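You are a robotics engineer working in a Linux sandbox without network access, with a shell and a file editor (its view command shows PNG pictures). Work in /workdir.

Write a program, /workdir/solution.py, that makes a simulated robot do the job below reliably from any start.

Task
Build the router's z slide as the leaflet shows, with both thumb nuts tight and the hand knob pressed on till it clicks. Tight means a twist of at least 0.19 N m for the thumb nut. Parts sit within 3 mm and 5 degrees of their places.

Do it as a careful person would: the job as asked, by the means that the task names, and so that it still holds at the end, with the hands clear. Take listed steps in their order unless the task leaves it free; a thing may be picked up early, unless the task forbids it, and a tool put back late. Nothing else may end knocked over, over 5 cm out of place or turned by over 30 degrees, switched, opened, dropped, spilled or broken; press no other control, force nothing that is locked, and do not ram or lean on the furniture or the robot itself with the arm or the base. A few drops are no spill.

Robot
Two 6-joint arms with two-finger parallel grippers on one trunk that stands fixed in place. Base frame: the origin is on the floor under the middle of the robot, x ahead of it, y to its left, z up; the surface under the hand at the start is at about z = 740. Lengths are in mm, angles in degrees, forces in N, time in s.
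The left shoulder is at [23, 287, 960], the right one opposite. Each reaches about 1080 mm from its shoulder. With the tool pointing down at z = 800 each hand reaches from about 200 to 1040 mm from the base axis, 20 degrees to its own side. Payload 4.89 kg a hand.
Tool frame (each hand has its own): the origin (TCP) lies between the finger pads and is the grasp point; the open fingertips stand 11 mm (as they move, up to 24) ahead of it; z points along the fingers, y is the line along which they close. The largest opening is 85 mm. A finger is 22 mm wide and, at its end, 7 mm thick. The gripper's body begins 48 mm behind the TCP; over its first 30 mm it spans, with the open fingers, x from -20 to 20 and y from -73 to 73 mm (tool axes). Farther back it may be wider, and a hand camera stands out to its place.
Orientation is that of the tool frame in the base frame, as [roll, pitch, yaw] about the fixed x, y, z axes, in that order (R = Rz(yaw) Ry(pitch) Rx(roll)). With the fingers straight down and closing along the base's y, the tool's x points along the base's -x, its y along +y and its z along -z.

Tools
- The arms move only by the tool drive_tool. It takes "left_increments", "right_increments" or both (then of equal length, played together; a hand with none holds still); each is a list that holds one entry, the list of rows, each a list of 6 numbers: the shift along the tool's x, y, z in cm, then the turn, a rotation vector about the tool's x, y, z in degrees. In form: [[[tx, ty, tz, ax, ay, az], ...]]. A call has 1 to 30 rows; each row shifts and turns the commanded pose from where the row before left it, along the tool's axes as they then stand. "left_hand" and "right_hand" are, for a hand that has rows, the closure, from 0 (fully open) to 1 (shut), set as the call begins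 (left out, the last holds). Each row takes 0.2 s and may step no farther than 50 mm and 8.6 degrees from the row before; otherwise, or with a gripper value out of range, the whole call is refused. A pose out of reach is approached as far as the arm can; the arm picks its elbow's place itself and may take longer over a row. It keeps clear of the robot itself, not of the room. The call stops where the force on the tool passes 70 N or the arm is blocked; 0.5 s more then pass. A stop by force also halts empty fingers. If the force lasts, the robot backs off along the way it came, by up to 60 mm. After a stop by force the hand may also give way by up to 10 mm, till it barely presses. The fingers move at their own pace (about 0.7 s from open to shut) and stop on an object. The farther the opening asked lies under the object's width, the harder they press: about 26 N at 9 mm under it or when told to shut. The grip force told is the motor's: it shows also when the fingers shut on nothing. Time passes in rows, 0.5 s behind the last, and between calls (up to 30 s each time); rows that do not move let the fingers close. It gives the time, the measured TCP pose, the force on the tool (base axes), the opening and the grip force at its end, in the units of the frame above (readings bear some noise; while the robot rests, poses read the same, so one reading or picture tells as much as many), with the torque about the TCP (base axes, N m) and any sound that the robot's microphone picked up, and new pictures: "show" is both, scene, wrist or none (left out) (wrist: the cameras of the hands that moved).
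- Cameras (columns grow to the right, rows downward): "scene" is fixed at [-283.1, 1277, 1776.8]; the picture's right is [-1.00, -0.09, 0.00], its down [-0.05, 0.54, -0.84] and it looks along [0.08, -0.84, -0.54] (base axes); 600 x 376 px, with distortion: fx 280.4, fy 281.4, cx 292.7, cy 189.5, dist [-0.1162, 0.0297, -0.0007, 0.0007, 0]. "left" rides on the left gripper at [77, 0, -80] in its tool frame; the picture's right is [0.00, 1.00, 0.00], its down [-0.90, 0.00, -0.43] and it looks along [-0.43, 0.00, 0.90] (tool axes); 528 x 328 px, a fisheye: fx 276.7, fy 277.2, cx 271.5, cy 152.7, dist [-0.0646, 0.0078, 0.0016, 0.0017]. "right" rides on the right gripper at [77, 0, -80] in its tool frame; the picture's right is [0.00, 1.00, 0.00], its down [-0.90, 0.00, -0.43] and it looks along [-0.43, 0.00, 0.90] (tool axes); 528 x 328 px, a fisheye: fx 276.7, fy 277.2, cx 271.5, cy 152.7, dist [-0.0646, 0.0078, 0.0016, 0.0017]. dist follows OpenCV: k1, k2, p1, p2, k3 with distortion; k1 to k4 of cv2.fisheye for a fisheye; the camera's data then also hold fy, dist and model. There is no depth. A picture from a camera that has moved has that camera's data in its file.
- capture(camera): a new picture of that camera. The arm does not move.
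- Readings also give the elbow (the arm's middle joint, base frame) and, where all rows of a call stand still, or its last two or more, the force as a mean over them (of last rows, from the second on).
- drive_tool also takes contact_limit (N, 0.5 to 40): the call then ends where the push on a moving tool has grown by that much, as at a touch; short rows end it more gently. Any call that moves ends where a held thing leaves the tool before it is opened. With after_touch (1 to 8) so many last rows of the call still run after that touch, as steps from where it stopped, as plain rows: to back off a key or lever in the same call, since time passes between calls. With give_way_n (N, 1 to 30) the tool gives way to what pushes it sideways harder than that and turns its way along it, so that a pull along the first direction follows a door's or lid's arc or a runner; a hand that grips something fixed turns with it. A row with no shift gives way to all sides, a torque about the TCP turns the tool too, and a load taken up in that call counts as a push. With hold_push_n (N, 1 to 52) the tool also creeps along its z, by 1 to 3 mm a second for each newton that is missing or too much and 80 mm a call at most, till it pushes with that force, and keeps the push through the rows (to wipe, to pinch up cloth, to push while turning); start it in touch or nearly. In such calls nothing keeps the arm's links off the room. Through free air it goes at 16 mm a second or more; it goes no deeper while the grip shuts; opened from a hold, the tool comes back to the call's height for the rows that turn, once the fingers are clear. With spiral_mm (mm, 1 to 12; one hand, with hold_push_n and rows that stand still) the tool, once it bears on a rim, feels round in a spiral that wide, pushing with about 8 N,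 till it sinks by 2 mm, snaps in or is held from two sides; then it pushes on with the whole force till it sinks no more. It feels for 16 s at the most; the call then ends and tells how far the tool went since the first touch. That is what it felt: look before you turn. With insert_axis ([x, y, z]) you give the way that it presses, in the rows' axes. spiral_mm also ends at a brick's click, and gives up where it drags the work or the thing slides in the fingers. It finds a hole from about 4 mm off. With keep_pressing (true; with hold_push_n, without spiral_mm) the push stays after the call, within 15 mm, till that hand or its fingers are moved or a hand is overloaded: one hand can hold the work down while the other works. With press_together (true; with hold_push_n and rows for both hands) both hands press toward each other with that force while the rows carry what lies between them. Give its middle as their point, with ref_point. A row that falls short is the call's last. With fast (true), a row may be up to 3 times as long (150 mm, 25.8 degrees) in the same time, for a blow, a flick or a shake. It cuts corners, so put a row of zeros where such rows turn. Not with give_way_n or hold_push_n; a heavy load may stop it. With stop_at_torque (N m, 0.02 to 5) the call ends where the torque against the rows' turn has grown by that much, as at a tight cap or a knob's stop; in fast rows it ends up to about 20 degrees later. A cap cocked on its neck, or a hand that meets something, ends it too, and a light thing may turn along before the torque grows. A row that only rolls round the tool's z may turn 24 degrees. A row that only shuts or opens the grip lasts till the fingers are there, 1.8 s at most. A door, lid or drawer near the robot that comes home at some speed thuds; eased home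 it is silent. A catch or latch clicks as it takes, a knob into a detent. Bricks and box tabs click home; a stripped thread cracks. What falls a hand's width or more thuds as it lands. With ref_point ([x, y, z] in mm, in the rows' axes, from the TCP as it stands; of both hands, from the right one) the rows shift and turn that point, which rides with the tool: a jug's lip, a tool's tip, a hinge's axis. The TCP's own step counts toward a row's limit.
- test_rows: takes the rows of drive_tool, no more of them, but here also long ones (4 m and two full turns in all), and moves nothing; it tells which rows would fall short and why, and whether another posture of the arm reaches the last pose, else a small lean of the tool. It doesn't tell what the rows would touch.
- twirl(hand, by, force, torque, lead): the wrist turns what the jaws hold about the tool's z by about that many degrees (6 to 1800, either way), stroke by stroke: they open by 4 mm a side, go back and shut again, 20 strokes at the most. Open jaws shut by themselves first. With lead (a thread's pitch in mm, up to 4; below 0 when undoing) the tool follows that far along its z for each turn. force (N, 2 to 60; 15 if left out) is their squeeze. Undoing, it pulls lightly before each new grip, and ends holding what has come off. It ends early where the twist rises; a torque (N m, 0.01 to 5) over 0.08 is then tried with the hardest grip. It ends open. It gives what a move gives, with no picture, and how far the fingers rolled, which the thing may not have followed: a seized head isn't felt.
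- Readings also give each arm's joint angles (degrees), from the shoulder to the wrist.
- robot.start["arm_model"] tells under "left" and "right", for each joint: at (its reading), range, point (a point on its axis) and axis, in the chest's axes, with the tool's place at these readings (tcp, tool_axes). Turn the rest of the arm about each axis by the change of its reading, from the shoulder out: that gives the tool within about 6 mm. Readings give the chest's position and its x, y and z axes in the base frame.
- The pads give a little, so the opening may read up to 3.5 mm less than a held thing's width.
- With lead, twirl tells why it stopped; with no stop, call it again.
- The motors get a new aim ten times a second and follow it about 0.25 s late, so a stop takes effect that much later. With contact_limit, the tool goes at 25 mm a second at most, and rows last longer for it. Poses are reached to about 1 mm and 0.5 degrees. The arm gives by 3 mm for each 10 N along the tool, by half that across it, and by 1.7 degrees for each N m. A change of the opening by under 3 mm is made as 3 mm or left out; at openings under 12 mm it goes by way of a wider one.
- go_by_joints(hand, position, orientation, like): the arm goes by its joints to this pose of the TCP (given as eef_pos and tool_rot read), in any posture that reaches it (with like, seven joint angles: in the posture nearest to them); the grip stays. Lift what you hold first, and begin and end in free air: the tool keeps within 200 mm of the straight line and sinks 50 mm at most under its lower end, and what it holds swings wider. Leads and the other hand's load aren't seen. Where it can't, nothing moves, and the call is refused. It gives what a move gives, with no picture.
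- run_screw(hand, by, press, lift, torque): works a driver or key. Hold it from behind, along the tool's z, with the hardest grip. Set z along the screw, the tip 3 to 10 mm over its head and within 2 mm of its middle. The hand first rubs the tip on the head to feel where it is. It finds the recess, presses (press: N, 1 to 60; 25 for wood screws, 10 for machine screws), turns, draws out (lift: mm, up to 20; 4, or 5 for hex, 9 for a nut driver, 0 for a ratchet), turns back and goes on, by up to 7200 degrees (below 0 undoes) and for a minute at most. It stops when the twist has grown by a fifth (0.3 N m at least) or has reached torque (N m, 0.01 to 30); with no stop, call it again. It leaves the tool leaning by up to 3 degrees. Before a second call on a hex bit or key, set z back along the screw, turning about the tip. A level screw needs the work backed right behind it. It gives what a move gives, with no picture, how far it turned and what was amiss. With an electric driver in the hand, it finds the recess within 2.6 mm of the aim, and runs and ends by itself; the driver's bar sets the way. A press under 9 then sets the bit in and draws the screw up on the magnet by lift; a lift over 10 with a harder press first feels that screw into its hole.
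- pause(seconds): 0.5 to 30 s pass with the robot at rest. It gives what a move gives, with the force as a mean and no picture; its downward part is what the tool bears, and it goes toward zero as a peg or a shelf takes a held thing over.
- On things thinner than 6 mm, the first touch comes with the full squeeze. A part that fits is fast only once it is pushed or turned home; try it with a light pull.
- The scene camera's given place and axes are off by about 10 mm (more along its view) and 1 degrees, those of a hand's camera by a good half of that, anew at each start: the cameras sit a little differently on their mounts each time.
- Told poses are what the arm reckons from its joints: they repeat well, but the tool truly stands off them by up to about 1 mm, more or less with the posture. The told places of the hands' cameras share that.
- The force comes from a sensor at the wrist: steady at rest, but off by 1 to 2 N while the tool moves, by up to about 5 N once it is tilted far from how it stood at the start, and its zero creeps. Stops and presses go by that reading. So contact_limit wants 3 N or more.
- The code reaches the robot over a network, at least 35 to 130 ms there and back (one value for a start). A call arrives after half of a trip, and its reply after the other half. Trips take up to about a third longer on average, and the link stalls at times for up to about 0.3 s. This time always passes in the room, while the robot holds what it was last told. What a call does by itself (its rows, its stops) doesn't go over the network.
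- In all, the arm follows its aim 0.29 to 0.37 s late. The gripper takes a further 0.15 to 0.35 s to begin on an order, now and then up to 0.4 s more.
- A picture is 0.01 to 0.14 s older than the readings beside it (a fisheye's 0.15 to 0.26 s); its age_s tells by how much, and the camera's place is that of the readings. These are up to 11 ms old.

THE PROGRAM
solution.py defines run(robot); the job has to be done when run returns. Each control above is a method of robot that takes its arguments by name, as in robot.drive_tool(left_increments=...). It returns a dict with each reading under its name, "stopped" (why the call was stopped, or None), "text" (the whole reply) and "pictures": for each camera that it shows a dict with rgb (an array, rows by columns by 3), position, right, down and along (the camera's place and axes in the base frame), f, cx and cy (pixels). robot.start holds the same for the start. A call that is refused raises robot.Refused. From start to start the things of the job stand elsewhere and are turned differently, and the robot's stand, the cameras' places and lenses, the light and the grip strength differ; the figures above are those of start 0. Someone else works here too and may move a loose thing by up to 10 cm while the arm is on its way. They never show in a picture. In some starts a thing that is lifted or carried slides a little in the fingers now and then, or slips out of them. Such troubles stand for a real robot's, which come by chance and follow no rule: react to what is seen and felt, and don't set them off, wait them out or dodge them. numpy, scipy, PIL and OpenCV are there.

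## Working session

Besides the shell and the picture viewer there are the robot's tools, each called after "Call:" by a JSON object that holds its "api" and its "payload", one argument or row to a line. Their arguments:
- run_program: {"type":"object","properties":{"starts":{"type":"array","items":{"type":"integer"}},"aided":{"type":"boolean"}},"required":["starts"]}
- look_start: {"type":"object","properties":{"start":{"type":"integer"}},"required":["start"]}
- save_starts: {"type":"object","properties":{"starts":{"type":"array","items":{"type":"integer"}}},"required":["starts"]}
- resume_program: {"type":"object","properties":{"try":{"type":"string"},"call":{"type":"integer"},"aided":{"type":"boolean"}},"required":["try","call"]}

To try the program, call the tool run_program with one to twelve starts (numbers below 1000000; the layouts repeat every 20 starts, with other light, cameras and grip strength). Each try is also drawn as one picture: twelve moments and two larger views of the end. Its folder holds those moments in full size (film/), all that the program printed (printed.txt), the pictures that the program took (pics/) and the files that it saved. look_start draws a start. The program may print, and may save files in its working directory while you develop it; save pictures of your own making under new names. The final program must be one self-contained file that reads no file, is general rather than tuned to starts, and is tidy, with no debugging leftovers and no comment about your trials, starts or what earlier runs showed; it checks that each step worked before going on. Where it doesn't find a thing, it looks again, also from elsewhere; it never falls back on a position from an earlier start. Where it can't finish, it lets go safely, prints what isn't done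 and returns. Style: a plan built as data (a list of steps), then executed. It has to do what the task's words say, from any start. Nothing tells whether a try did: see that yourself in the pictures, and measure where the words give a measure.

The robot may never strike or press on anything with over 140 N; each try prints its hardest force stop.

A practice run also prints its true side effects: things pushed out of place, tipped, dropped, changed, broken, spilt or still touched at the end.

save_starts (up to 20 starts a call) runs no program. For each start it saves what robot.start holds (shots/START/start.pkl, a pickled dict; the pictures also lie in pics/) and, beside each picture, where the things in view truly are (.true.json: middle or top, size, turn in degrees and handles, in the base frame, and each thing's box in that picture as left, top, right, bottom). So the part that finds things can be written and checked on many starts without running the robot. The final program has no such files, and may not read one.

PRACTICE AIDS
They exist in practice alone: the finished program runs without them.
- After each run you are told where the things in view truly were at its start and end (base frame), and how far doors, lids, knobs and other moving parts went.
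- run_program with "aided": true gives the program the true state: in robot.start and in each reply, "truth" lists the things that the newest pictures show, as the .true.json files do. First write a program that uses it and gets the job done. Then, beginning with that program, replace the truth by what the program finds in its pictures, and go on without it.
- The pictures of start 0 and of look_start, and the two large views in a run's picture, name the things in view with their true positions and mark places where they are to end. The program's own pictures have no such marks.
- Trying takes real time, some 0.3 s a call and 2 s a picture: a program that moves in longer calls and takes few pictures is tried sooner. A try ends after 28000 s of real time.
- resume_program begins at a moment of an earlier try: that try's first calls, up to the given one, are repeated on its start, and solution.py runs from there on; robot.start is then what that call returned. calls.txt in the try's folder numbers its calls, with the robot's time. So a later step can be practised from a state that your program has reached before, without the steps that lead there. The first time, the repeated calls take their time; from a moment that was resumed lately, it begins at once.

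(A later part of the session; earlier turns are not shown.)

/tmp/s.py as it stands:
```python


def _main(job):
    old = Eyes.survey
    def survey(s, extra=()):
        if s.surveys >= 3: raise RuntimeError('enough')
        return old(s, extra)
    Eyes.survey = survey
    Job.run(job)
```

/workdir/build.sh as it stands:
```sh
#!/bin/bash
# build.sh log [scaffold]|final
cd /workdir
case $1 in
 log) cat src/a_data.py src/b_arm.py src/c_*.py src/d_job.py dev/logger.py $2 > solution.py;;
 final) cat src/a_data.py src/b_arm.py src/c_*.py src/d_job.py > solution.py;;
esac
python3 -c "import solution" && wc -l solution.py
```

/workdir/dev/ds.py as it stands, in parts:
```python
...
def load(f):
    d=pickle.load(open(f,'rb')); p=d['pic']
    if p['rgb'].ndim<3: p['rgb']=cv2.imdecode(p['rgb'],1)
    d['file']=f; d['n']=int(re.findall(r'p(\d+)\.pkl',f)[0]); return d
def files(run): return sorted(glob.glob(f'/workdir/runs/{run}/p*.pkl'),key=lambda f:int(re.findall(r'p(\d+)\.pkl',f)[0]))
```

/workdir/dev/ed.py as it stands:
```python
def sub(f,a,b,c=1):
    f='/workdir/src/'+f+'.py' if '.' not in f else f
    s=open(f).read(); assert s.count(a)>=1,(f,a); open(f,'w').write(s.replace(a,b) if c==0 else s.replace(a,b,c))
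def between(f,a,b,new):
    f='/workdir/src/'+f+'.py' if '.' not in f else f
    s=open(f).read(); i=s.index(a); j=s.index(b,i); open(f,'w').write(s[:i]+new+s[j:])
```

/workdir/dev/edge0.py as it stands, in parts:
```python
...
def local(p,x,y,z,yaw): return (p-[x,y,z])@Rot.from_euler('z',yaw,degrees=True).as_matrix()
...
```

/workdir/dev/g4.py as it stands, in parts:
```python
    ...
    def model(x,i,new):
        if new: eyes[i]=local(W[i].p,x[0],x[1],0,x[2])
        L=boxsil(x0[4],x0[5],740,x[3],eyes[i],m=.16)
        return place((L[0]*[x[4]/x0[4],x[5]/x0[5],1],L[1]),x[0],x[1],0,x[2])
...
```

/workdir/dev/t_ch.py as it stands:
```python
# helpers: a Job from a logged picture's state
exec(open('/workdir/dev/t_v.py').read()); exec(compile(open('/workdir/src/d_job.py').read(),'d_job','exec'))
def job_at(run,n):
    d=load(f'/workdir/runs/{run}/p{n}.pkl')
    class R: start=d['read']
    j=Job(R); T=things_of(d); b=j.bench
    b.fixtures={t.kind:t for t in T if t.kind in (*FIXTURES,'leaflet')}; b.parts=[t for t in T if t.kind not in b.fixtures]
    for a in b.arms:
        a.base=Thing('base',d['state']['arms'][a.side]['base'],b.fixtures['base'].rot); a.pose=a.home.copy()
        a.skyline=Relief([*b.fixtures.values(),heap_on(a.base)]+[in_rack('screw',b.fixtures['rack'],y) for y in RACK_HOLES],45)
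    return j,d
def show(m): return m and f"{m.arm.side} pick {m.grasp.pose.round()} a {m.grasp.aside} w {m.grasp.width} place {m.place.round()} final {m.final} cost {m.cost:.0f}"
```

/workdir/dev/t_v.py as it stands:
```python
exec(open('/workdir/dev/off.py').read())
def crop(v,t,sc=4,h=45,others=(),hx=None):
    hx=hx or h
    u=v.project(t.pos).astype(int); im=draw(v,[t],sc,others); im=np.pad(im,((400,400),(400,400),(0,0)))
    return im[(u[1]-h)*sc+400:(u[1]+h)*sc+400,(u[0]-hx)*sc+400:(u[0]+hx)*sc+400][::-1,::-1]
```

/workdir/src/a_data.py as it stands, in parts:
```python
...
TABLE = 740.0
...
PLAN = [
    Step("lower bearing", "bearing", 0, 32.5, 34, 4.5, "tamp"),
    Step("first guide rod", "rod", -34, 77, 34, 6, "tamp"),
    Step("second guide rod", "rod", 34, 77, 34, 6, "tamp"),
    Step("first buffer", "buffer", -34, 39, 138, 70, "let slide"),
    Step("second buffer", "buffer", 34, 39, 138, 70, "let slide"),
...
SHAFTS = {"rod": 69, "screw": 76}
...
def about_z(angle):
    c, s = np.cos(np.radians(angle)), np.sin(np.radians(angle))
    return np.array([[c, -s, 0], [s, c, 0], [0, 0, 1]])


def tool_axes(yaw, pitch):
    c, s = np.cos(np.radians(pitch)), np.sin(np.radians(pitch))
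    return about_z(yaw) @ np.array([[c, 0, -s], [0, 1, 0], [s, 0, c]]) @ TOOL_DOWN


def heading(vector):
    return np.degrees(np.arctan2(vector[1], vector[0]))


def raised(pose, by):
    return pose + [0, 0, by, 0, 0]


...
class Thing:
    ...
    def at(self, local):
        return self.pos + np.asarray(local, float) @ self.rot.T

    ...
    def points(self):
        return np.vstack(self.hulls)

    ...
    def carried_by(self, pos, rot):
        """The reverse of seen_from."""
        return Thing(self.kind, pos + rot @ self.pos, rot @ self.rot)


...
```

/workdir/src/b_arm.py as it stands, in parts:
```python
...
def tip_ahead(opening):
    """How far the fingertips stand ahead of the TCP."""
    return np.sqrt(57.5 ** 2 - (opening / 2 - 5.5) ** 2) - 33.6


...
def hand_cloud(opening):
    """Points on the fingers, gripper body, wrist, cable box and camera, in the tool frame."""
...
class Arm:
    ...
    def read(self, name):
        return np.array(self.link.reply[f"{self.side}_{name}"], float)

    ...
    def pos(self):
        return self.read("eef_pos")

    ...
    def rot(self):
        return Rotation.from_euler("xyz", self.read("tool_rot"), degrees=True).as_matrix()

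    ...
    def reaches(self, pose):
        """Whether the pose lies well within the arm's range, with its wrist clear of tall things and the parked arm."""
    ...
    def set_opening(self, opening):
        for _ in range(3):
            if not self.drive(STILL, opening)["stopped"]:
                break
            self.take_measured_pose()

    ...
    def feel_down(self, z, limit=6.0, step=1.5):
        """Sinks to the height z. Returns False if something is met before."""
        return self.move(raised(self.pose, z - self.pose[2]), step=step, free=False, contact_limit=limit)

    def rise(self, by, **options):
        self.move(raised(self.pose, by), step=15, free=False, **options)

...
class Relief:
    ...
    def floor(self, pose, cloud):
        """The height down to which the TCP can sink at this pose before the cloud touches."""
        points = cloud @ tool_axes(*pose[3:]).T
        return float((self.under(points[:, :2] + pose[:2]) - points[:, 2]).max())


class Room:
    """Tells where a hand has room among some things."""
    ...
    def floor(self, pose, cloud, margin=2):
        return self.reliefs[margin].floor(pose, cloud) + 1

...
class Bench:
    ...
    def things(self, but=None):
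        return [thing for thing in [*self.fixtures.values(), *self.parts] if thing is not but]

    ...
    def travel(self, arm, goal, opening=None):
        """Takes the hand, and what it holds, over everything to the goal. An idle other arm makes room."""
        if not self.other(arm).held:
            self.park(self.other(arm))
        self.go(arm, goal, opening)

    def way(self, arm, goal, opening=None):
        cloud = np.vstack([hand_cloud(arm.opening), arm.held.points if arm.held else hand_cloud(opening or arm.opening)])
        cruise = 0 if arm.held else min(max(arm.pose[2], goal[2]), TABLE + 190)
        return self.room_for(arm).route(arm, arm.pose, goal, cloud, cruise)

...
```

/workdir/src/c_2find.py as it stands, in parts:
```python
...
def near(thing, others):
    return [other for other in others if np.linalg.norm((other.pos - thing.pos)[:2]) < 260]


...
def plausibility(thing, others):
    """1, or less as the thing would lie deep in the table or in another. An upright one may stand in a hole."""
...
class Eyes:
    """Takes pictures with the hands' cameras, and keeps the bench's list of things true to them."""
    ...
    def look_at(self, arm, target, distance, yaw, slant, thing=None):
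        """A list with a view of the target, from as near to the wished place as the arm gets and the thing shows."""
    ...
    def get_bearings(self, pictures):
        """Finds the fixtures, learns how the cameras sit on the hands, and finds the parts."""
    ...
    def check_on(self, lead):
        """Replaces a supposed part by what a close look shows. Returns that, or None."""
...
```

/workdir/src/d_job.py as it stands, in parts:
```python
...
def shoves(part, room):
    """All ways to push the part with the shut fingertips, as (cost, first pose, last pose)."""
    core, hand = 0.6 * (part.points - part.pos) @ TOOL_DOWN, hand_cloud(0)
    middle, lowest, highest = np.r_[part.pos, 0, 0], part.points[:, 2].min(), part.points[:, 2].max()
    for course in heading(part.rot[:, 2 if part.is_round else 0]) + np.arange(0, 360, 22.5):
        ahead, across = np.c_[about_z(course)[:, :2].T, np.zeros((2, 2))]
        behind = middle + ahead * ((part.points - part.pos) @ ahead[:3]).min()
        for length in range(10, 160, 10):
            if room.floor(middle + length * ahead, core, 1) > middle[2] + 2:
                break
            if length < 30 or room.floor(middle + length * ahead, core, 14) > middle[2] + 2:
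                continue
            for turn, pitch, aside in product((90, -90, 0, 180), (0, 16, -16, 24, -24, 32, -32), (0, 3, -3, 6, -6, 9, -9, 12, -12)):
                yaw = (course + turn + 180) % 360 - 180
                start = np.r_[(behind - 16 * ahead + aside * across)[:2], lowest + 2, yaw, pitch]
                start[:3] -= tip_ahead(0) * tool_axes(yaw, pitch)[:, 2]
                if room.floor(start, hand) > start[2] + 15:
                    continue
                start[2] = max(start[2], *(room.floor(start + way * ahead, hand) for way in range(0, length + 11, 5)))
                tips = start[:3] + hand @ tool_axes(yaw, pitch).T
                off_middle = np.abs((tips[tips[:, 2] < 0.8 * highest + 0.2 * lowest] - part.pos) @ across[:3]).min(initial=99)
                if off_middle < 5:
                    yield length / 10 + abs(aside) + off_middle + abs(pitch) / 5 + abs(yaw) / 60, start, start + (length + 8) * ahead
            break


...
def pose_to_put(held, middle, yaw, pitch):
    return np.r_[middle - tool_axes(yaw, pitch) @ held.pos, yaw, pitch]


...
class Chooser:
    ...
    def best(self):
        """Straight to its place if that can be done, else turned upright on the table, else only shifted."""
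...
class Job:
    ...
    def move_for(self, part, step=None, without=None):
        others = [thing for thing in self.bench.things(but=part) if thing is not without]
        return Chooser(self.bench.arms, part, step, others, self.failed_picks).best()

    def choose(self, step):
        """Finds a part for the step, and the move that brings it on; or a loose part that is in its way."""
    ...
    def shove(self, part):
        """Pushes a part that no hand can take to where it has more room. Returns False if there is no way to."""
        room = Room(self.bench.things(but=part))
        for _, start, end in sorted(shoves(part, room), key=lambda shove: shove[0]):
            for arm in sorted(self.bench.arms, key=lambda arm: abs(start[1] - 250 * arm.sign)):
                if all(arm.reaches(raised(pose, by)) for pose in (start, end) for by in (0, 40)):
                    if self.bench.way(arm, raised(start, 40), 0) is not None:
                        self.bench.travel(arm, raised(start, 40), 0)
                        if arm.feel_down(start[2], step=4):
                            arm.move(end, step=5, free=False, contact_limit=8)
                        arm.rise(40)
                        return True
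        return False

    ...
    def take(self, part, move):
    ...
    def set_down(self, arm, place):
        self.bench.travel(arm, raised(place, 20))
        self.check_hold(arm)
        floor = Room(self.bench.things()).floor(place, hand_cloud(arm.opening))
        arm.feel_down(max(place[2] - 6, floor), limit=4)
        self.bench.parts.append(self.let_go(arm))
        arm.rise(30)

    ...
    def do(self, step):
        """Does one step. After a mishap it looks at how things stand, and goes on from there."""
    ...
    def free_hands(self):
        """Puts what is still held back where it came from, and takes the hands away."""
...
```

```bash
cd /workdir; awk '/STEP second buffer/,/STEP carriage/' runs/038_start117/log.txt | grep -v PIC | tail -22 | cut -c1-250; awk '/STEP second buffer/,/STEP carriage/' runs/038_start112/log.txt | grep -v PIC | head -16 | cut -c1-250
```

```text
193 r drive contact_limit=7 d=[-0.0,0.0,29.5] n=9 -> t=462.4 p=[807.8,-227.9,766.3] r=[180.0,0.0,179.9] f=[-0.1,-0.3,-0.5] w=32.5 g=0.1 [buffer [807,-228,745] 54/0] 
194 r drive hand=0.81 d=[0.0,0.0,0.0] n=1 -> t=464.7 p=[807.8,-227.9,766.3] r=[180.0,0.0,179.9] f=[-0.3,-0.2,-0.2] w=14.8 g=19.6 [buffer [807,-228,745] 52/0] stopped in row 1 (right hand): the held thing left the tool; the commanded pose is now the m
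195 r drive hand=0.81 d=[0.0,0.0,0.0] n=1 -> t=465.6 p=[807.8,-228.0,766.2] r=[180.0,0.0,179.9] f=[-0.1,-0.4,-0.5] w=14.8 g=18.6 [buffer [807,-228,745] 52/0] 
196 r drive d=[-0.0,0.0,-15.0] n=3 -> t=467.0 p=[807.6,-228.3,780.9] r=[180.0,0.0,179.9] f=[-0.2,0.0,-1.7] w=14.8 g=18.9 [buffer [807,-228,760] 52/0] 
197 r drive d=[-108.1,269.5,-138.0] n=29 -> t=473.6 p=[698.4,72.6,919.5] r=[179.9,0.1,-93.3] f=[0.0,-1.2,-0.6] w=14.8 g=19.4 [buffer [698,72,898] 139/0] 
198 r drive d=[-10.9,4.7,0.0] n=2 -> t=474.8 p=[694.2,84.3,919.5] r=[179.9,0.1,-89.9] f=[-0.1,-1.0,-1.0] w=14.8 g=19.3 [buffer [694,84,898] 143/0] 
199 r drive d=[-0.0,-0.3,1.1] n=2 -> t=476.0 p=[694.2,83.8,918.7] r=[179.9,0.1,-89.9] f=[0.0,-1.0,-1.0] w=14.8 g=18.9 [buffer [694,84,897] 143/0] 
200 l drive hand=0.0 d=[-324.1,-14.8,134.3] n=18 -> t=480.4 p=[695.5,198.9,991.0] r=[179.7,38.4,90.0] f=[-0.1,1.1,-1.0] w=85.1 g=0.1 
203 l drive d=[319.1,-17.8,-145.0] n=19 -> t=485.3 p=[420.7,470.4,1018.8] r=[180.0,0.1,-180.0] f=[1.0,0.3,-0.3] w=85.1 g=0.0 
  ok HELD [ 0.8  0.  -0.9] m 0.31 buffer [694.6  82.9 897.9] T1/0 err [-0.4 -0.1  0.9]
204 r drive d=[-1.0,-0.2,10.0] n=2 -> t=486.7 p=[694.9,84.8,908.2] r=[179.9,0.1,-89.9] f=[0.3,-0.5,0.3] w=14.8 g=19.2 [buffer [695,85,887] 142/0] 
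205 r drive contact_limit=6.0 d=[-0.1,0.0,41.6] n=29 -> t=488.9 p=[695.0,85.0,902.7] r=[179.9,0.1,-89.9] f=[0.5,-1.2,-0.1] w=18.8 g=28.9 [buffer [695,85,881] 142/0] stopped in row 8 (right hand): TOUCH
206 r drive hold_push_n=10 spiral_mm=5 insert_axis=[6.989358844408929e-10,-0.0,1.0] d=[0.0,0.0,0.0] n=1 -> t=510.7 p=[693.2,88.1,829.7] r=[-179.2,-0.5,-90.3] f=[5.7,-5.7,8.8] w=19.6 g=12.0 [buffer [694,86,808] 137/2] the right tool went since the fir
  WORK True calls 2 left -40.7
207 r drive hand=0.68 d=[0.0,0.0,0.0] n=1 -> t=513.1 p=[693.5,87.8,829.9] r=[-179.2,-0.4,-90.3] f=[0.7,0.0,0.1] w=26.8 g=0.0 [rod [695,84,817] -158/0] 
208 r drive d=[0.9,-0.2,-100.3] n=8 -> t=515.6 p=[690.8,90.0,924.9] r=[179.2,0.1,-90.3] f=[0.1,-0.3,-1.0] w=26.8 g=0.0 
209 r drive d=[532.5,-163.6,-57.4] n=29 -> t=522.2 p=[421.8,-466.0,984.4] r=[179.4,-0.8,-179.4] f=[-0.3,-0.8,-1.6] w=26.8 g=0.1 
210 r drive d=[1.8,-3.6,-30.0] n=2 -> t=523.3 p=[420.6,-470.0,1013.8] r=[179.4,-0.8,-179.9] f=[0.3,-0.5,-0.9] w=26.8 g=0.1 
211 l drive hand=0.0 d=[-154.9,-432.6,116.3] n=23 -> t=528.8 p=[649.9,67.7,929.5] r=[-180.0,24.8,-159.9] f=[0.3,0.5,0.6] w=85.1 g=0.1 
212 l drive d=[26.3,0.0,57.3] n=7 -> t=531.0 p=[649.7,67.8,866.3] r=[-180.0,24.9,-159.9] f=[0.3,-0.1,0.8] w=85.1 g=0.1 [rod [695,84,817] -158/0] 
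  ok SEAT 0.48 dz -0.1 buffer [696.4  84.  778.9] T0/0 err [ 1.4 -0.  -0.1]
STEP carriage
STEP second buffer
179 r drive hand=0.0 d=[-157.8,-136.7,34.6] n=13 -> t=410.1 p=[765.2,-74.5,869.7] r=[179.8,2.5,-129.9] f=[-0.5,-0.2,0.2] w=84.8 g=0.1 
180 r drive d=[2.6,-0.2,60.8] n=7 -> t=412.1 p=[766.5,-74.8,809.3] r=[179.8,2.6,-129.9] f=[-0.8,0.2,0.1] w=84.8 g=0.1 [buffer [763,-78,745] -88/0] 
182 r drive d=[-0.8,0.1,-19.1] n=3 -> t=413.5 p=[766.4,-74.8,828.4] r=[179.8,2.6,-129.9] f=[0.1,-0.5,0.0] w=84.8 g=0.1 [buffer [763,-78,745] -88/0] 
183 r drive hand=0.0 d=[-15.4,-12.6,-2.1] n=12 -> t=416.6 p=[785.9,-78.4,828.6] r=[-179.9,-17.7,180.0] f=[-0.3,0.3,-0.2] w=84.8 g=0.0 [buffer [763,-78,745] -88/0] 
185 r drive hand=0.0 d=[16.2,-11.4,2.6] n=12 -> t=419.8 p=[766.3,-82.4,828.3] r=[-179.9,2.4,130.0] f=[0.1,0.3,-0.2] w=84.8 g=0.1 [buffer [763,-78,745] -88/0] 
186 r drive d=[0.8,-0.1,18.9] n=3 -> t=421.1 p=[766.6,-83.3,809.5] r=[-179.9,2.4,130.0] f=[-0.6,0.2,0.3] w=84.8 g=0.1 [buffer [763,-78,745] -88/0] 
  ok EXAM 0.70 buffer [762.5 -78.3 745. ] T0/0 err [-0.5 -0.3 -0. ]
  ok MOVE left pick [762 -78 766   0   0] a 0 w 20.0 place [596  32 800 -82   0] cost 15
188 r drive d=[-5.1,-0.0,-120.2] n=10 -> t=426.4 p=[766.1,-82.8,929.5] r=[-179.9,2.4,130.0] f=[-0.1,0.1,-0.4] w=84.8 g=0.1 
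189 r drive d=[136.0,-484.2,-91.5] n=26 -> t=432.3 p=[419.2,-470.2,1018.8] r=[-179.9,-0.1,179.9] f=[0.0,0.5,-0.4] w=84.8 g=0.0 
190 l drive hand=0.62 d=[-323.4,-517.8,90.0] n=29 -> t=438.8 p=[743.5,-47.5,930.2] r=[-179.8,0.0,-179.9] f=[0.1,0.1,0.7] w=31.7 g=0.1 
191 l drive hand=0.62 d=[-19.0,-30.5,0.0] n=3 -> t=440.1 p=[762.9,-77.8,930.0] r=[-179.8,-0.1,-179.9] f=[0.2,-0.7,1.3] w=31.7 g=0.0 
192 l drive d=[0.1,-0.1,126.3] n=12 -> t=443.2 p=[763.1,-78.1,803.2] r=[-179.8,0.0,-179.9] f=[0.2,-0.7,0.9] w=31.7 g=0.0 [buffer [763,-78,745] -88/0] 
  ok CONF q 0.74 shift [ 1.3 -1.4 -0. ] buffer [763.8 -79.7 745. ] T0/0 err [ 0.8 -1.7 -0. ]
194 l drive d=[-1.2,-1.4,7.9] n=2 -> t=444.4 p=[764.2,-79.2,796.2] r=[179.7,0.0,-179.9] f=[-0.2,-0.6,1.2] w=31.7 g=0.0 [buffer [763,-78,745] -88/0] 
```

```bash
cd /workdir/dev; nproc; cat > t_leaf.py <<'E'
exec(open('/workdir/dev/t_ch.py').read())
from multiprocessing import Pool
def lying(kind,pos,h): return Thing(kind,np.array(pos,float),about_z(h)@np.array([[0,0,1],[0,1,0],[-1,0,0.]]))
def first(run):
    for f in files(run):
        d=pickle.load(open(f,'rb'))
        if d['state'] and d['state']['step']: return int(re.findall(r'p(\d+)\.pkl',f)[0])
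def can_shove(j,part):
    room=Room(j.bench.things(but=part))
    return any(all(a.reaches(raised(p,by)) for p in (s,e) for by in (0,40)) for _,s,e in shoves(part,room) for a in j.bench.arms)
def one(run):
    j,d=job_at(run,first(run)); b=j.bench; leaf=b.fixtures['leaflet']; keep=[p for p in b.parts if p.kind=='screw']
    y0=((b.fixtures['base'].pos-leaf.pos)@leaf.rot)[1]+60
    out=f"{run} base {b.fixtures['base'].pos.round()} leaf {leaf.pos.round()} {heading(leaf.rot[:,0]):.0f}\n"
    for ang in (0,15,30,60,90):
        out+=f'  ang {ang:2d} '
        for gap in (0,10,20,30,45):
            rod=lying('rod',leaf.at([-4.6-gap-61*np.sin(np.radians(ang)),y0,5]),heading(leaf.rot[:,1])+ang)
            b.parts=keep+[rod]
            if plausibility(rod,b.things(but=rod))<1: out+='-'; continue
            m=j.move_for(rod,PLAN[2]); out+='G' if m and m.final else 'g' if m else 's' if can_shove(j,rod) else '.'
    return out
if __name__=='__main__':
    with Pool(4) as p:
        for o in p.imap(one,sys.argv[1:]): print(o,flush=True)
E
time OMP_NUM_THREADS=1 python3 t_leaf.py 037_start10{0,1,2,3,4,5,6,7,8,9}
```

```text
2
037_start100 base [794.   0. 740.] leaf [982. 104. 740.] 9
  ang  0 ..ssG  ang 15 .GGGG  ang 30 GGGGG  ang 60 GGGG-  ang 90 gG---
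037_start101 base [594.  -0. 740.] leaf [758. -24. 740.] 9
  ang  0 .sssG  ang 15 sgG-g  ang 30 GGGGG  ang 60 -----  ang 90 -----
037_start102 base [695.  -1. 740.] leaf [871.  55. 740.] 0
  ang  0 ..ssG  ang 15 sGGGG  ang 30 GGGGG  ang 60 GG---  ang 90 g----
037_start103 base [795.  50. 740.] leaf [955.  34. 740.] -12
  ang  0 ..ssG  ang 15 .GGGG  ang 30 GGGGG  ang 60 GG---  ang 90 -----
037_start104 base [645. 151. 740.] leaf [841.  79. 740.] -3
  ang  0 .ssGG  ang 15 GGGGG  ang 30 GGGGG  ang 60 GGGGG  ang 90 ggG--
037_start105 base [744.   0. 740.] leaf [936.  84. 740.] 6
  ang  0 ..ssG  ang 15 sGGGG  ang 30 GGGGG  ang 60 GGGG-  ang 90 gG---
037_start106 base [595. 100. 740.] leaf [755. 200. 740.] -3
  ang  0 ..ssG  ang 15 sGGGG  ang 30 GGGGG  ang 60 G----  ang 90 -----
037_start107 base [695. 101. 740.] leaf [855.  93. 740.] 3
  ang  0 ..ssG  ang 15 sGGGG  ang 30 GGGGG  ang 60 -----  ang 90 -----
037_start108 base [746.  -1. 740.] leaf [930. 111. 740.] -6
  ang  0 ..ssG  ang 15 sGGGG  ang 30 GGGGG  ang 60 GGG--  ang 90 g----
037_start109 base [744. 101. 740.] leaf [920. 121. 740.] 3
  ang  0 ..ssG  ang 15 sGGGG  ang 30 GGGGG  ang 60 GG---  ang 90 g----
real	0m55.028s
user	1m45.106s
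sys	0m3.129s
```

```bash
cd /workdir; cp -r src old/src_ctx9
PYTHONPATH=dev python3 - <<'E'
from ed import *
sub('d_job','''as (cost, first pose, last pose)."""''','''as (cost, poses to go through)."""''')
sub('d_job','''abs(yaw) / 60, start, start + (length + 8) * ahead
            break
''','''abs(yaw) / 60, [start, start + (length + 8) * ahead]
            break


def swings(shaft, leaflet, room):
    """Likewise, the ways to push a shaft that has rolled against the leaflet: by one end, which swings out."""
    ahead, yaw = np.r_[leaflet.rot[:, 0], 0, 0], heading(leaflet.rot[:, 0])
    for sign, pitch in product((1, -1), (8, 16, 24, 32)):
        end = shaft.at([0, 0, sign * shaft.half_height])
        if shaft.tilt > 70 and (end - leaflet.pos) @ ahead[:3] > -25:
            along = np.r_[(shaft.pos - end)[:2] / shaft.half_height, 0, 0, 0]
            tips = np.r_[end[:2], TABLE + 1.5 + 11 * np.sin(np.radians(pitch))]
            corner = np.r_[tips - tip_ahead(0) * tool_axes(yaw, pitch)[:, 2], yaw, pitch] + (pitch / 4 - 9) * ahead
            path = [corner + on * along - out * ahead for on, out in ((-14, 14), (-14, 0), (0, 0), (65, 55))]
            if all(room.floor(pose, hand_cloud(0)) < pose[2] for pose in path[:3] + between(*path[2:], 5)):
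                yield 60 + pitch, path
''')
sub('d_job','''        room = Room(self.bench.things(but=part))
        for _, start, end in sorted(shoves(part, room), key=lambda shove: shove[0]):
            for arm in sorted(self.bench.arms, key=lambda arm: abs(start[1] - 250 * arm.sign)):
                if all(arm.reaches(raised(pose, by)) for pose in (start, end) for by in (0, 40)):
                    if self.bench.way(arm, raised(start, 40), 0) is not None:
                        self.bench.travel(arm, raised(start, 40), 0)
                        if arm.feel_down(start[2], step=4):
                            arm.move(end, step=5, free=False, contact_limit=8)
''','''        others, leaflet = self.bench.things(but=part), self.bench.fixtures["leaflet"]
        ways = list(shoves(part, Room(others)))
        if part.kind in SHAFTS:
            ways += swings(part, leaflet, Room([thing for thing in others if thing is not leaflet]))
        for _, (start, *path) in sorted(ways, key=lambda way: way[0]):
            for arm in sorted(self.bench.arms, key=lambda arm: abs(start[1] - 250 * arm.sign)):
                if all(arm.reaches(raised(pose, by)) for pose in (start, *path) for by in (0, 40)):
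                    if self.bench.way(arm, raised(start, 40), 0) is not None:
                        self.bench.travel(arm, raised(start, 40), 0)
                        if arm.feel_down(start[2], step=4):
                            for pose in path:
                                arm.move(pose, step=5, free=False, contact_limit=8)
''')
E
cat > dev/s_leaf.py <<'E'


def _main(job):
    """Practice only: lays a shaft against the leaflet's foot, to try the recovery."""
    b, eyes = job.bench, job.eyes; log = job.robot
    eyes.get_bearings(job.robot.start["pictures"])
    start = int(round(b.fixtures['base'].pos[0] / 50))
    kind = _KIND; leaf = b.fixtures['leaflet']; name = {'rod': 'guide rod', 'screw': 'lead screw'}[kind]
    part = eyes.check_on(min((p for p in b.parts if p.kind == kind), key=lambda p: p.pos[1]))
    step = next(s for s in PLAN if s.part == kind)
    move = job.move_for(part, step); job.take(part, move); arm = move.arm
    y0 = ((b.fixtures['base'].pos - leaf.pos) @ leaf.rot)[1] + _Y
    room = Room(b.things()); best = None
    for back, dy, yaw, pitch in product((45, 60, 75), (0, 20, -20, 40, -40), (90, -90), (-50, -40, 35)):
        yaw += heading(leaf.rot[:, 0]); turned = arm.held.carried_by(0, tool_axes(yaw, pitch))
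        axis = turned.rot[:, 2] * [1, 1, 0]; axis /= np.linalg.norm(axis)
        low = leaf.at([-back, y0 + dy, 0]) - 61 * axis
        mid = low + turned.half_height * turned.rot[:, 2]; mid[2] = TABLE + turned.pos[2] - turned.points[:, 2].min() + 1.5
        pose = pose_to_put(arm.held, mid, yaw, pitch)
        if turned.tilt > 25 and arm.reaches(pose) and room.floor(pose, np.vstack([hand_cloud(24), arm.held.points]), 3) < pose[2] and b.way(arm, raised(pose, 20)) is not None: best = pose; break
    b.travel(arm, raised(best, 20)); arm.feel_down(best[2]); arm.held = None; arm.set_opening(24); arm.rise(60)
    def truth():
        eyes.look_at(arm, leaf.at([-40, y0, 0]), 260, 0, 25)
        L = [t for t in log._truth if t['name'] == name and t['centre'][2] < 770]; print('  TRUE', [(t['centre'], t['yaw'], t['tilt']) for t in L])
        return np.array(L[0]['centre'], float)
    for _ in range(3):
        c = truth(); local = (c - leaf.pos) @ leaf.rot; print('  LOCAL', local)
        if local[0] > -7: break
        for pitch, a in product((8, 16, 24, 32), b.arms):
            yaw = heading(leaf.rot[:, 0])
            at = lambda x: np.r_[leaf.at([x, local[1], 2 + 11 * np.sin(np.radians(pitch))]) - tip_ahead(0) * tool_axes(yaw, pitch)[:, 2], yaw, pitch]
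            if a.reaches(at(-5)) and a.reaches(raised(at(-5), 40)): break
        b.travel(a, raised(at(local[0] - 26), 40), 0); a.feel_down(at(0)[2], step=4); a.move(at(-6), step=2, free=False, contact_limit=3); a.move(a.pose - [8, 0, 0, 0, 0], free=False); a.rise(40)
    print('  STAGED', log._n)
    old = Eyes.survey
    def survey(s, extra=()):
        if s.surveys >= 5: raise RuntimeError('enough')
        return old(s, extra)
    Eyes.survey = survey
    eyes.survey()
    b.parts = [p for p in b.parts if not p.is_standing_shaft or p.kind != kind or setattr(p, 'fitted', True) or True]
    eyes.wanted = Counter(step.part for step in PLAN)
    if kind == 'rod': job.do(PLAN[1])
    else:
        part, move = job.choose(step); job.take(part, move); print('  TAKEN'); job.set_down(move.arm, move.grasp.pose)
    job.free_hands()
E
(cat dev/s_leaf.py; echo "_KIND, _Y = 'rod', 50") > /tmp/s.py; ./build.sh log /tmp/s.py
```

```text
2131 solution.py
```

Call:
{"api": "run_program", "payload": {
  "starts": [105,102,100],
  "aided": true
}}

```text
start 105: the program ran to its end; ended at 723 s after 289 calls; force stops 0; side effects: none; picture: runs/042_start105/film.png
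truly, at the start (base frame, mm): ball bearing middle [730.0, -160.0, 760.0], turned -90.0 degrees; guide rod middle [795.0, 270.0, 809.0], turned -90.0 degrees; rubber buffer middle [885.0, -75.0, 745.0], turned 5.0 degrees; flanged bush middle [632.0, -165.0, 750.0], turned -108.0 degrees; ball bearing middle [778.0, -192.0, 752.0], turned -99.0 degrees; guide rod middle [795.0, 160.0, 809.0], turned -90.0 degrees; rubber buffer middle [706.0, -345.0, 745.0], turned 102.0 degrees; flanged bush middle [838.0, -75.0, 757.0], turned -135.0 degrees; carriage middle [597.0, 193.0, 754.0], turned -82.0 degrees; lead screw middle [795.0, 215.0, 816.0], turned -90.0 degrees; top bridge middle [616.0, 22.0, 747.0], turned 179.0 degrees; spacer middle [613.0, -132.0, 745.0], turned 70.0 degrees; thumb nut middle [674.0, 112.0, 748.0], turned 11.0 degrees; thumb nut middle [539.0, -72.0, 748.0], turned -86.0 degrees; hand knob middle [709.0, 176.0, 750.0], turned -32.0 degrees
truly, at the end (base frame, mm): ball bearing middle [730.0, -160.0, 760.0], turned -90.0 degrees; guide rod middle [795.0, 270.0, 809.0], turned -90.0 degrees; rubber buffer middle [885.0, -75.0, 745.0], turned 5.0 degrees; flanged bush middle [632.0, -165.0, 750.0], turned -108.0 degrees; ball bearing middle [778.0, -192.0, 752.0], turned -99.0 degrees; guide rod middle [949.0, 64.0, 745.0], turned -172.0 degrees; rubber buffer middle [706.0, -345.0, 745.0], turned 102.0 degrees; flanged bush middle [838.0, -75.0, 757.0], turned -135.0 degrees; carriage middle [597.0, 193.0, 754.0], turned -82.0 degrees; lead screw middle [795.0, 215.0, 816.0], turned -90.0 degrees; top bridge middle [616.0, 22.0, 747.0], turned 179.0 degrees; spacer middle [613.0, -132.0, 745.0], turned 70.0 degrees; thumb nut middle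 [674.0, 112.0, 748.0], turned 11.0 degrees; thumb nut middle [539.0, -72.0, 748.0], turned -86.0 degrees; hand knob middle [709.0, 176.0, 750.0], turned -32.0 degrees; slide leaflet middle [1047.0, 94.0, 873.0], turned -82.0 degrees
truly, parts that move: flat box right lid wing turns from 90 (shut) to 0 (open) degrees: 0 at the start, 0 to 0 on the way, 0 at the end; flat box lid flap turns from 90 (shut) to 0 (open) degrees: 0 at the start, 0 to 0 on the way, 0 at the end
y", line 2121, in survey
    if s.surveys >= 5: raise RuntimeError('enough')
                       ^^^^^^^^^^^^^^^^^^^^^^^^^^^^
RuntimeError: enough

start 102: the program ran to its end; ended at 820 s after 328 calls; force stops 0; side effects: none; picture: runs/042_start102/film.png
truly, at the start (base frame, mm): ball bearing middle [692.0, -210.0, 754.0], turned -80.0 degrees; guide rod middle [745.0, 270.0, 809.0], turned -90.0 degrees; rubber buffer middle [900.0, -281.0, 745.0], turned 44.0 degrees; flanged bush middle [785.0, -322.0, 757.0], turned -3.0 degrees; ball bearing middle [720.0, -155.0, 752.0], turned -91.0 degrees; guide rod middle [745.0, 160.0, 809.0], turned -90.0 degrees; rubber buffer middle [755.0, -73.0, 745.0], turned -89.0 degrees; flanged bush middle [781.0, -19.0, 757.0], turned -153.0 degrees; carriage middle [520.0, -30.0, 754.0], turned 169.0 degrees; lead screw middle [745.0, 215.0, 816.0], turned -90.0 degrees; top bridge middle [824.0, 124.0, 747.0], turned 89.0 degrees; spacer middle [614.0, -86.0, 745.0], turned -109.0 degrees; thumb nut middle [655.0, 112.0, 748.0], turned -126.0 degrees; thumb nut middle [820.0, -159.0, 748.0], turned 164.0 degrees; hand knob middle [528.0, -316.0, 750.0], turned 72.0 degrees
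truly, at the end (base frame, mm): ball bearing middle [692.0, -210.0, 754.0], turned -80.0 degrees; guide rod middle [745.0, 270.0, 809.0], turned -90.0 degrees; rubber buffer middle [900.0, -281.0, 745.0], turned 44.0 degrees; flanged bush middle [785.0, -322.0, 757.0], turned -3.0 degrees; ball bearing middle [720.0, -155.0, 752.0], turned -91.0 degrees; guide rod middle [879.0, 30.0, 745.0], turned -179.0 degrees; rubber buffer middle [755.0, -73.0, 745.0], turned -89.0 degrees; flanged bush middle [781.0, -19.0, 757.0], turned -153.0 degrees; carriage middle [520.0, -30.0, 754.0], turned 169.0 degrees; lead screw middle [745.0, 215.0, 816.0], turned -90.0 degrees; top bridge middle [824.0, 124.0, 747.0], turned 89.0 degrees; spacer middle [614.0, -86.0, 745.0], turned -109.0 degrees; thumb nut middle [655.0, 112.0, 748.0], turned -126.0 degrees; thumb nut middle [820.0, -159.0, 748.0], turned 164.0 degrees; hand knob middle [528.0, -316.0, 750.0], turned 72.0 degrees; slide leaflet middle [980.0, 58.0, 873.0], turned -89.0 degrees
truly, parts that move: flat box right lid wing turns from 90 (shut) to 0 (open) degrees: 0 at the start, 0 to 0 on the way, 0 at the end; flat box lid flap turns from 90 (shut) to 0 (open) degrees: 0 at the start, 0 to 0 on the way, 0 at the end
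y", line 2121, in survey
    if s.surveys >= 5: raise RuntimeError('enough')
                       ^^^^^^^^^^^^^^^^^^^^^^^^^^^^
RuntimeError: enough

start 100: the program ran to its end; ended at 203 s after 78 calls; force stops 0; side effects: none; picture: runs/042_start100/film.png
truly, at the start (base frame, mm): ball bearing middle [783.0, -206.0, 755.0], turned -83.0 degrees; guide rod middle [845.0, 270.0, 809.0], turned -90.0 degrees; rubber buffer middle [881.0, 42.0, 745.0], turned -39.0 degrees; flanged bush middle [991.0, -247.0, 757.0], turned -39.0 degrees; ball bearing middle [827.0, -178.0, 752.0], turned -86.0 degrees; guide rod middle [845.0, 160.0, 809.0], turned -90.0 degrees; rubber buffer middle [792.0, -262.0, 753.0], turned 91.0 degrees; flanged bush middle [691.0, -72.0, 757.0], turned 165.0 degrees; carriage middle [716.0, 241.0, 754.0], turned 9.0 degrees; lead screw middle [845.0, 215.0, 816.0], turned -90.0 degrees; top bridge middle [653.0, 48.0, 747.0], turned 11.0 degrees; spacer middle [685.0, -126.0, 745.0], turned -65.0 degrees; thumb nut middle [660.0, -209.0, 748.0], turned -152.0 degrees; thumb nut middle [627.0, -21.0, 748.0], turned 125.0 degrees; hand knob middle [870.0, -14.0, 750.0], turned -6.0 degrees
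truly, at the end (base frame, mm): ball bearing middle [783.0, -206.0, 755.0], turned -83.0 degrees; guide rod middle [845.0, 270.0, 809.0], turned -90.0 degrees; rubber buffer middle [881.0, 42.0, 745.0], turned -39.0 degrees; flanged bush middle [991.0, -247.0, 757.0], turned -39.0 degrees; ball bearing middle [827.0, -178.0, 752.0], turned -86.0 degrees; guide rod middle [942.0, 67.0, 745.0], turned 9.0 degrees; rubber buffer middle [792.0, -262.0, 753.0], turned 91.0 degrees; flanged bush middle [691.0, -72.0, 757.0], turned 165.0 degrees; carriage middle [716.0, 241.0, 754.0], turned 9.0 degrees; lead screw middle [845.0, 215.0, 816.0], turned -90.0 degrees; top bridge middle [653.0, 48.0, 747.0], turned 11.0 degrees; spacer middle [685.0, -126.0, 745.0], turned -65.0 degrees; hand knob middle [870.0, -14.0, 750.0], turned -6.0 degrees; slide leaflet middle [1085.0, 118.0, 873.0], turned -79.0 degrees; flat box right lid wing middle [668.0, 664.0, 741.0], turned to 0.0 degrees (shut 90.0, open 0.0)
truly, parts that move: flat box right lid wing turns from 90 (shut) to 0 (open) degrees: 0 at the start, 0 to 0 on the way, 0 at the end; flat box lid flap turns from 90 (shut) to 0 (open) degrees: 0 at the start, 0 to 0 on the way, 0 at the end
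"] or "a pose was out of reach").split(";")[0])
<run_path>.Mishap: stopped in row 21 (right hand): the arm was blocked (forearm on something outside)
```

```bash
cd /workdir; for s in 105 102 100; do echo == $s; grep -v "^[0-9]" runs/042_start$s/log.txt | grep -v "^ *File\|^    " | cut -c1-150 | head -24; done; tail -22 runs/042_start100/log.txt | grep "^[0-9]" | cut -c1-220
```

```text
== 105
  ok CAL left [-4.7  4.  -4.7  0.2  0.6  0.2] base [743.9   0.4 740. ] q 0.78
  ok CAL right [-3.3 -3.1  2.2  0.5  0.2  0.4] base [744.6  -0.3 740. ] q 0.78
  ok SURVEY 15 parts: screw[793,216,816]T0 rod[793,161,809]T0 rod[794,270,809]T0 carriage[596,193,754]T0 bridge[615,22,747]T0 knob[708,177,750]T0 bush
  ok EXAM 0.65 rod [794.2 160.5 809. ] T0/0 err [-0.8  0.5  0. ]
  ok MOVE left pick [794 160 864   0   0] a 0 w 10.0 place [744 -34 872 -68   0] cost 5
  ok CONF q 0.69 shift [ 0.1 -0.1 -0. ] rod [794.3 160.4 809. ] T0/0 err [-0.7  0.4  0. ]
  TRUE [([893.0, 58.0, 745.0], 6.0, 90)]
  LOCAL [-45.7 -21.4   5. ]
  TRUE [([949.0, 64.0, 745.0], -172.0, 90)]
  LOCAL [ 10.6 -21.2   5. ]
  STAGED 75
  ok SURVEY 14 parts: screw[794,216,816]T0 carriage[596,193,754]T0 bridge[616,22,747]T0 rod[792,270,809]T0 knob[708,177,750]T0 bush[632,-165,750]T83 b
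  MISSING 1
  ok SURVEY 14 parts: screw[793,216,816]T0 carriage[596,193,754]T0 bridge[616,22,747]T0 rod[793,270,809]T0 knob[707,177,750]T0 bush[838,-75,757]T0 bus
  MISSING 1
STEP first guide rod
  ok SURVEY 14 parts: screw[794,216,816]T0 carriage[595,193,754]T0 bridge[615,22,747]T0 knob[708,177,750]T0 bush[838,-75,757]T0 bush[631,-165,750]T83 
  MISSING 1
  ok SURVEY 14 parts: screw[793,216,816]T0 carriage[596,193,754]T0 bridge[615,23,747]T0 knob[707,177,750]T0 bush[838,-76,757]T0 bush[632,-165,750]T83 
  MISSING 1
  ok SURVEY 14 parts: screw[794,216,816]T0 carriage[596,193,754]T0 bridge[616,22,747]T0 knob[708,177,750]T0 bush[838,-75,757]T0 bush[632,-165,750]T83 
  MISSING 1
  ok SURVEY 14 parts: screw[793,216,816]T0 carriage[596,193,754]T0 bridge[615,22,747]T0 knob[707,177,750]T0 bush[838,-75,757]T0 bush[632,-165,750]T83 
  MISSING 1
== 102
  ok CAL left [-2.9  2.9  6.2 -0.   0.7  0.2] base [694.3  -1.2 740. ] q 0.76
  ok CAL right [ 2.  -8.6  0.8  0.  -0.2 -0.1] base [694.6  -0.1 740. ] q 0.76
  ok SURVEY 15 parts: screw[744,214,816]T0 rod[744,269,809]T0 rod[744,159,809]T0 carriage[519,-31,754]T0 bridge[824,124,747]T0 knob[528,-316,750]T0 bu
  ok EXAM 0.59 rod [744.6 159.1 809. ] T0/0 err [-0.4 -0.9  0. ]
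  ok MOVE left pick [745 159 864   0   0] a 0 w 10.0 place [694 -35 872  68   0] cost 5
  ok CONF q 0.73 shift [ 0.2 -0.3 -0. ] rod [744.8 158.8 809. ] T0/0 err [-0.2 -1.2  0. ]
  TRUE [([826.0, 30.0, 755.0], 2.0, 80)]
  LOCAL [-44.5 -25.4  15. ]
  TRUE [([879.0, 30.0, 745.0], -179.0, 90)]
  LOCAL [  8.5 -25.4   5. ]
  STAGED 76
  ok SURVEY 14 parts: screw[744,214,816]T0 carriage[519,-30,754]T0 bridge[824,124,747]T0 rod[745,269,809]T0 knob[528,-316,750]T0 bush[785,-323,758]T0 
  MISSING 1
  ok SURVEY 14 parts: screw[744,214,816]T0 carriage[519,-30,754]T0 bridge[824,123,747]T0 rod[744,269,809]T0 knob[528,-316,750]T0 bush[785,-322,757]T0 
  MISSING 1
STEP first guide rod
  EXAM 0.12 rod [744.7 158.7 809. ] T0/0 err [  -0.3 -111.3    0. ]
  ok SURVEY 14 parts: screw[744,214,816]T0 carriage[519,-31,754]T0 bridge[823,124,747]T0 knob[528,-316,750]T0 bush[785,-322,757]T0 bush[780,-19,758]T0
  MISSING 1
  ok SURVEY 14 parts: screw[745,214,816]T0 carriage[519,-30,754]T0 bridge[824,124,747]T0 knob[528,-316,750]T0 bush[785,-322,757]T0 bush[781,-19,758]T0
  MISSING 1
  EXAM 0.17 rod [745. 159. 809.] T1/0 err [  -0. -111.    0.]
  EXAM 0.00 rod [763.4 194.5 742.5] T93/0 err [ 18.4 -75.5 -66.5]
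  ok SURVEY 14 parts: screw[744,214,816]T0 carriage[519,-30,754]T0 bridge[824,124,747]T0 knob[528,-316,750]T0 bush[785,-322,757]T0 bush[780,-19,758]T0
== 100
  ok CAL left [ 0.2  0.4  0.9 -0.4  0.1  0. ] base [793.7   0.3 740. ] q 0.78
  ok CAL right [  3.3  -2.9 -14.5   0.5   1.2  -0.4] base [794.1   0.2 740. ] q 0.76
  ok SURVEY 15 parts: screw[844,216,816]T0 rod[844,160,809]T0 rod[844,270,809]T0 carriage[715,242,754]T0 bridge[652,49,747]T0 knob[869,-14,750]T0 bush
  ok EXAM 0.62 rod [844.  160.4 809.1] T0/0 err [-1.   0.4  0.1]
  ok MOVE left pick [844 160 864   0   0] a 0 w 10.0 place [794 -34 872 -68   0] cost 5
  ok CONF q 0.70 shift [0.9 0.  0. ] rod [844.9 160.4 809.1] T0/0 err [-0.1  0.4  0.1]
  TRUE [([942.0, 67.0, 745.0], 9.0, 90)]
  LOCAL [-45.3 -30.5   5. ]
Traceback (most recent call last):
<run_path>.Mishap: stopped in row 21 (right hand): the arm was blocked (forearm on something outside)

70 l PIC look_at truth _main
71 l drive d=[-3.1,-0.1,-38.4] n=4 -> t=175.2 p=[898.2,75.3,929.6] r=[179.7,4.5,179.8] f=[-0.8,-0.1,0.0] w=85.1 g=0.1 
72 l drive d=[475.6,392.5,-79.5] n=29 -> t=181.8 p=[422.2,467.6,989.9] r=[179.7,0.1,179.8] f=[-0.7,0.2,-0.1] w=85.1 g=0.1 
73 l drive d=[3.1,2.5,-30.0] n=2 -> t=183.0 p=[419.7,469.5,1020.7] r=[179.7,0.1,179.8] f=[-0.9,0.0,-0.4] w=85.1 g=0.1 
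74 r drive hand=1.0 d=[-423.2,423.5,190.5] n=29 -> t=189.7 p=[831.5,-19.0,930.7] r=[-179.8,27.1,-172.5] f=[1.3,-0.8,-0.3] w=0.0 g=18.8 
75 r drive hand=1.0 d=[-72.7,68.5,40.5] n=6 -> t=191.7 p=[904.6,60.2,930.0] r=[180.0,32.0,-171.2] f=[1.3,-1.5,-0.9] w=0.0 g=19.0 
76 r drive d=[64.8,0.2,103.5] n=12 -> t=194.8 p=[904.5,60.3,808.1] r=[180.0,32.0,-171.2] f=[1.1,-0.7,-0.6] w=0.0 g=18.2 [buffer [881,42,745] -39/0] 
77 r drive contact_limit=6.0 d=[21.3,0.2,33.9] n=11 -> t=197.6 p=[905.6,60.7,778.2] r=[179.3,31.2,-171.2] f=[1.1,-1.8,-1.1] w=0.0 g=18.7 [buffer [881,42,745] -39/0] stopped in row 11 (right hand): TOUCH
78 r drive contact_limit=3 d=[-41.1,0.0,35.7] n=29 -> t=203.2 p=[950.0,51.6,790.2] r=[179.4,32.0,-171.7] f=[1.0,-1.1,-0.9] w=0.0 g=18.2 [rod [942,67,745] 9/90] the right forearm leant on something,up to 73 N hardest pres
```

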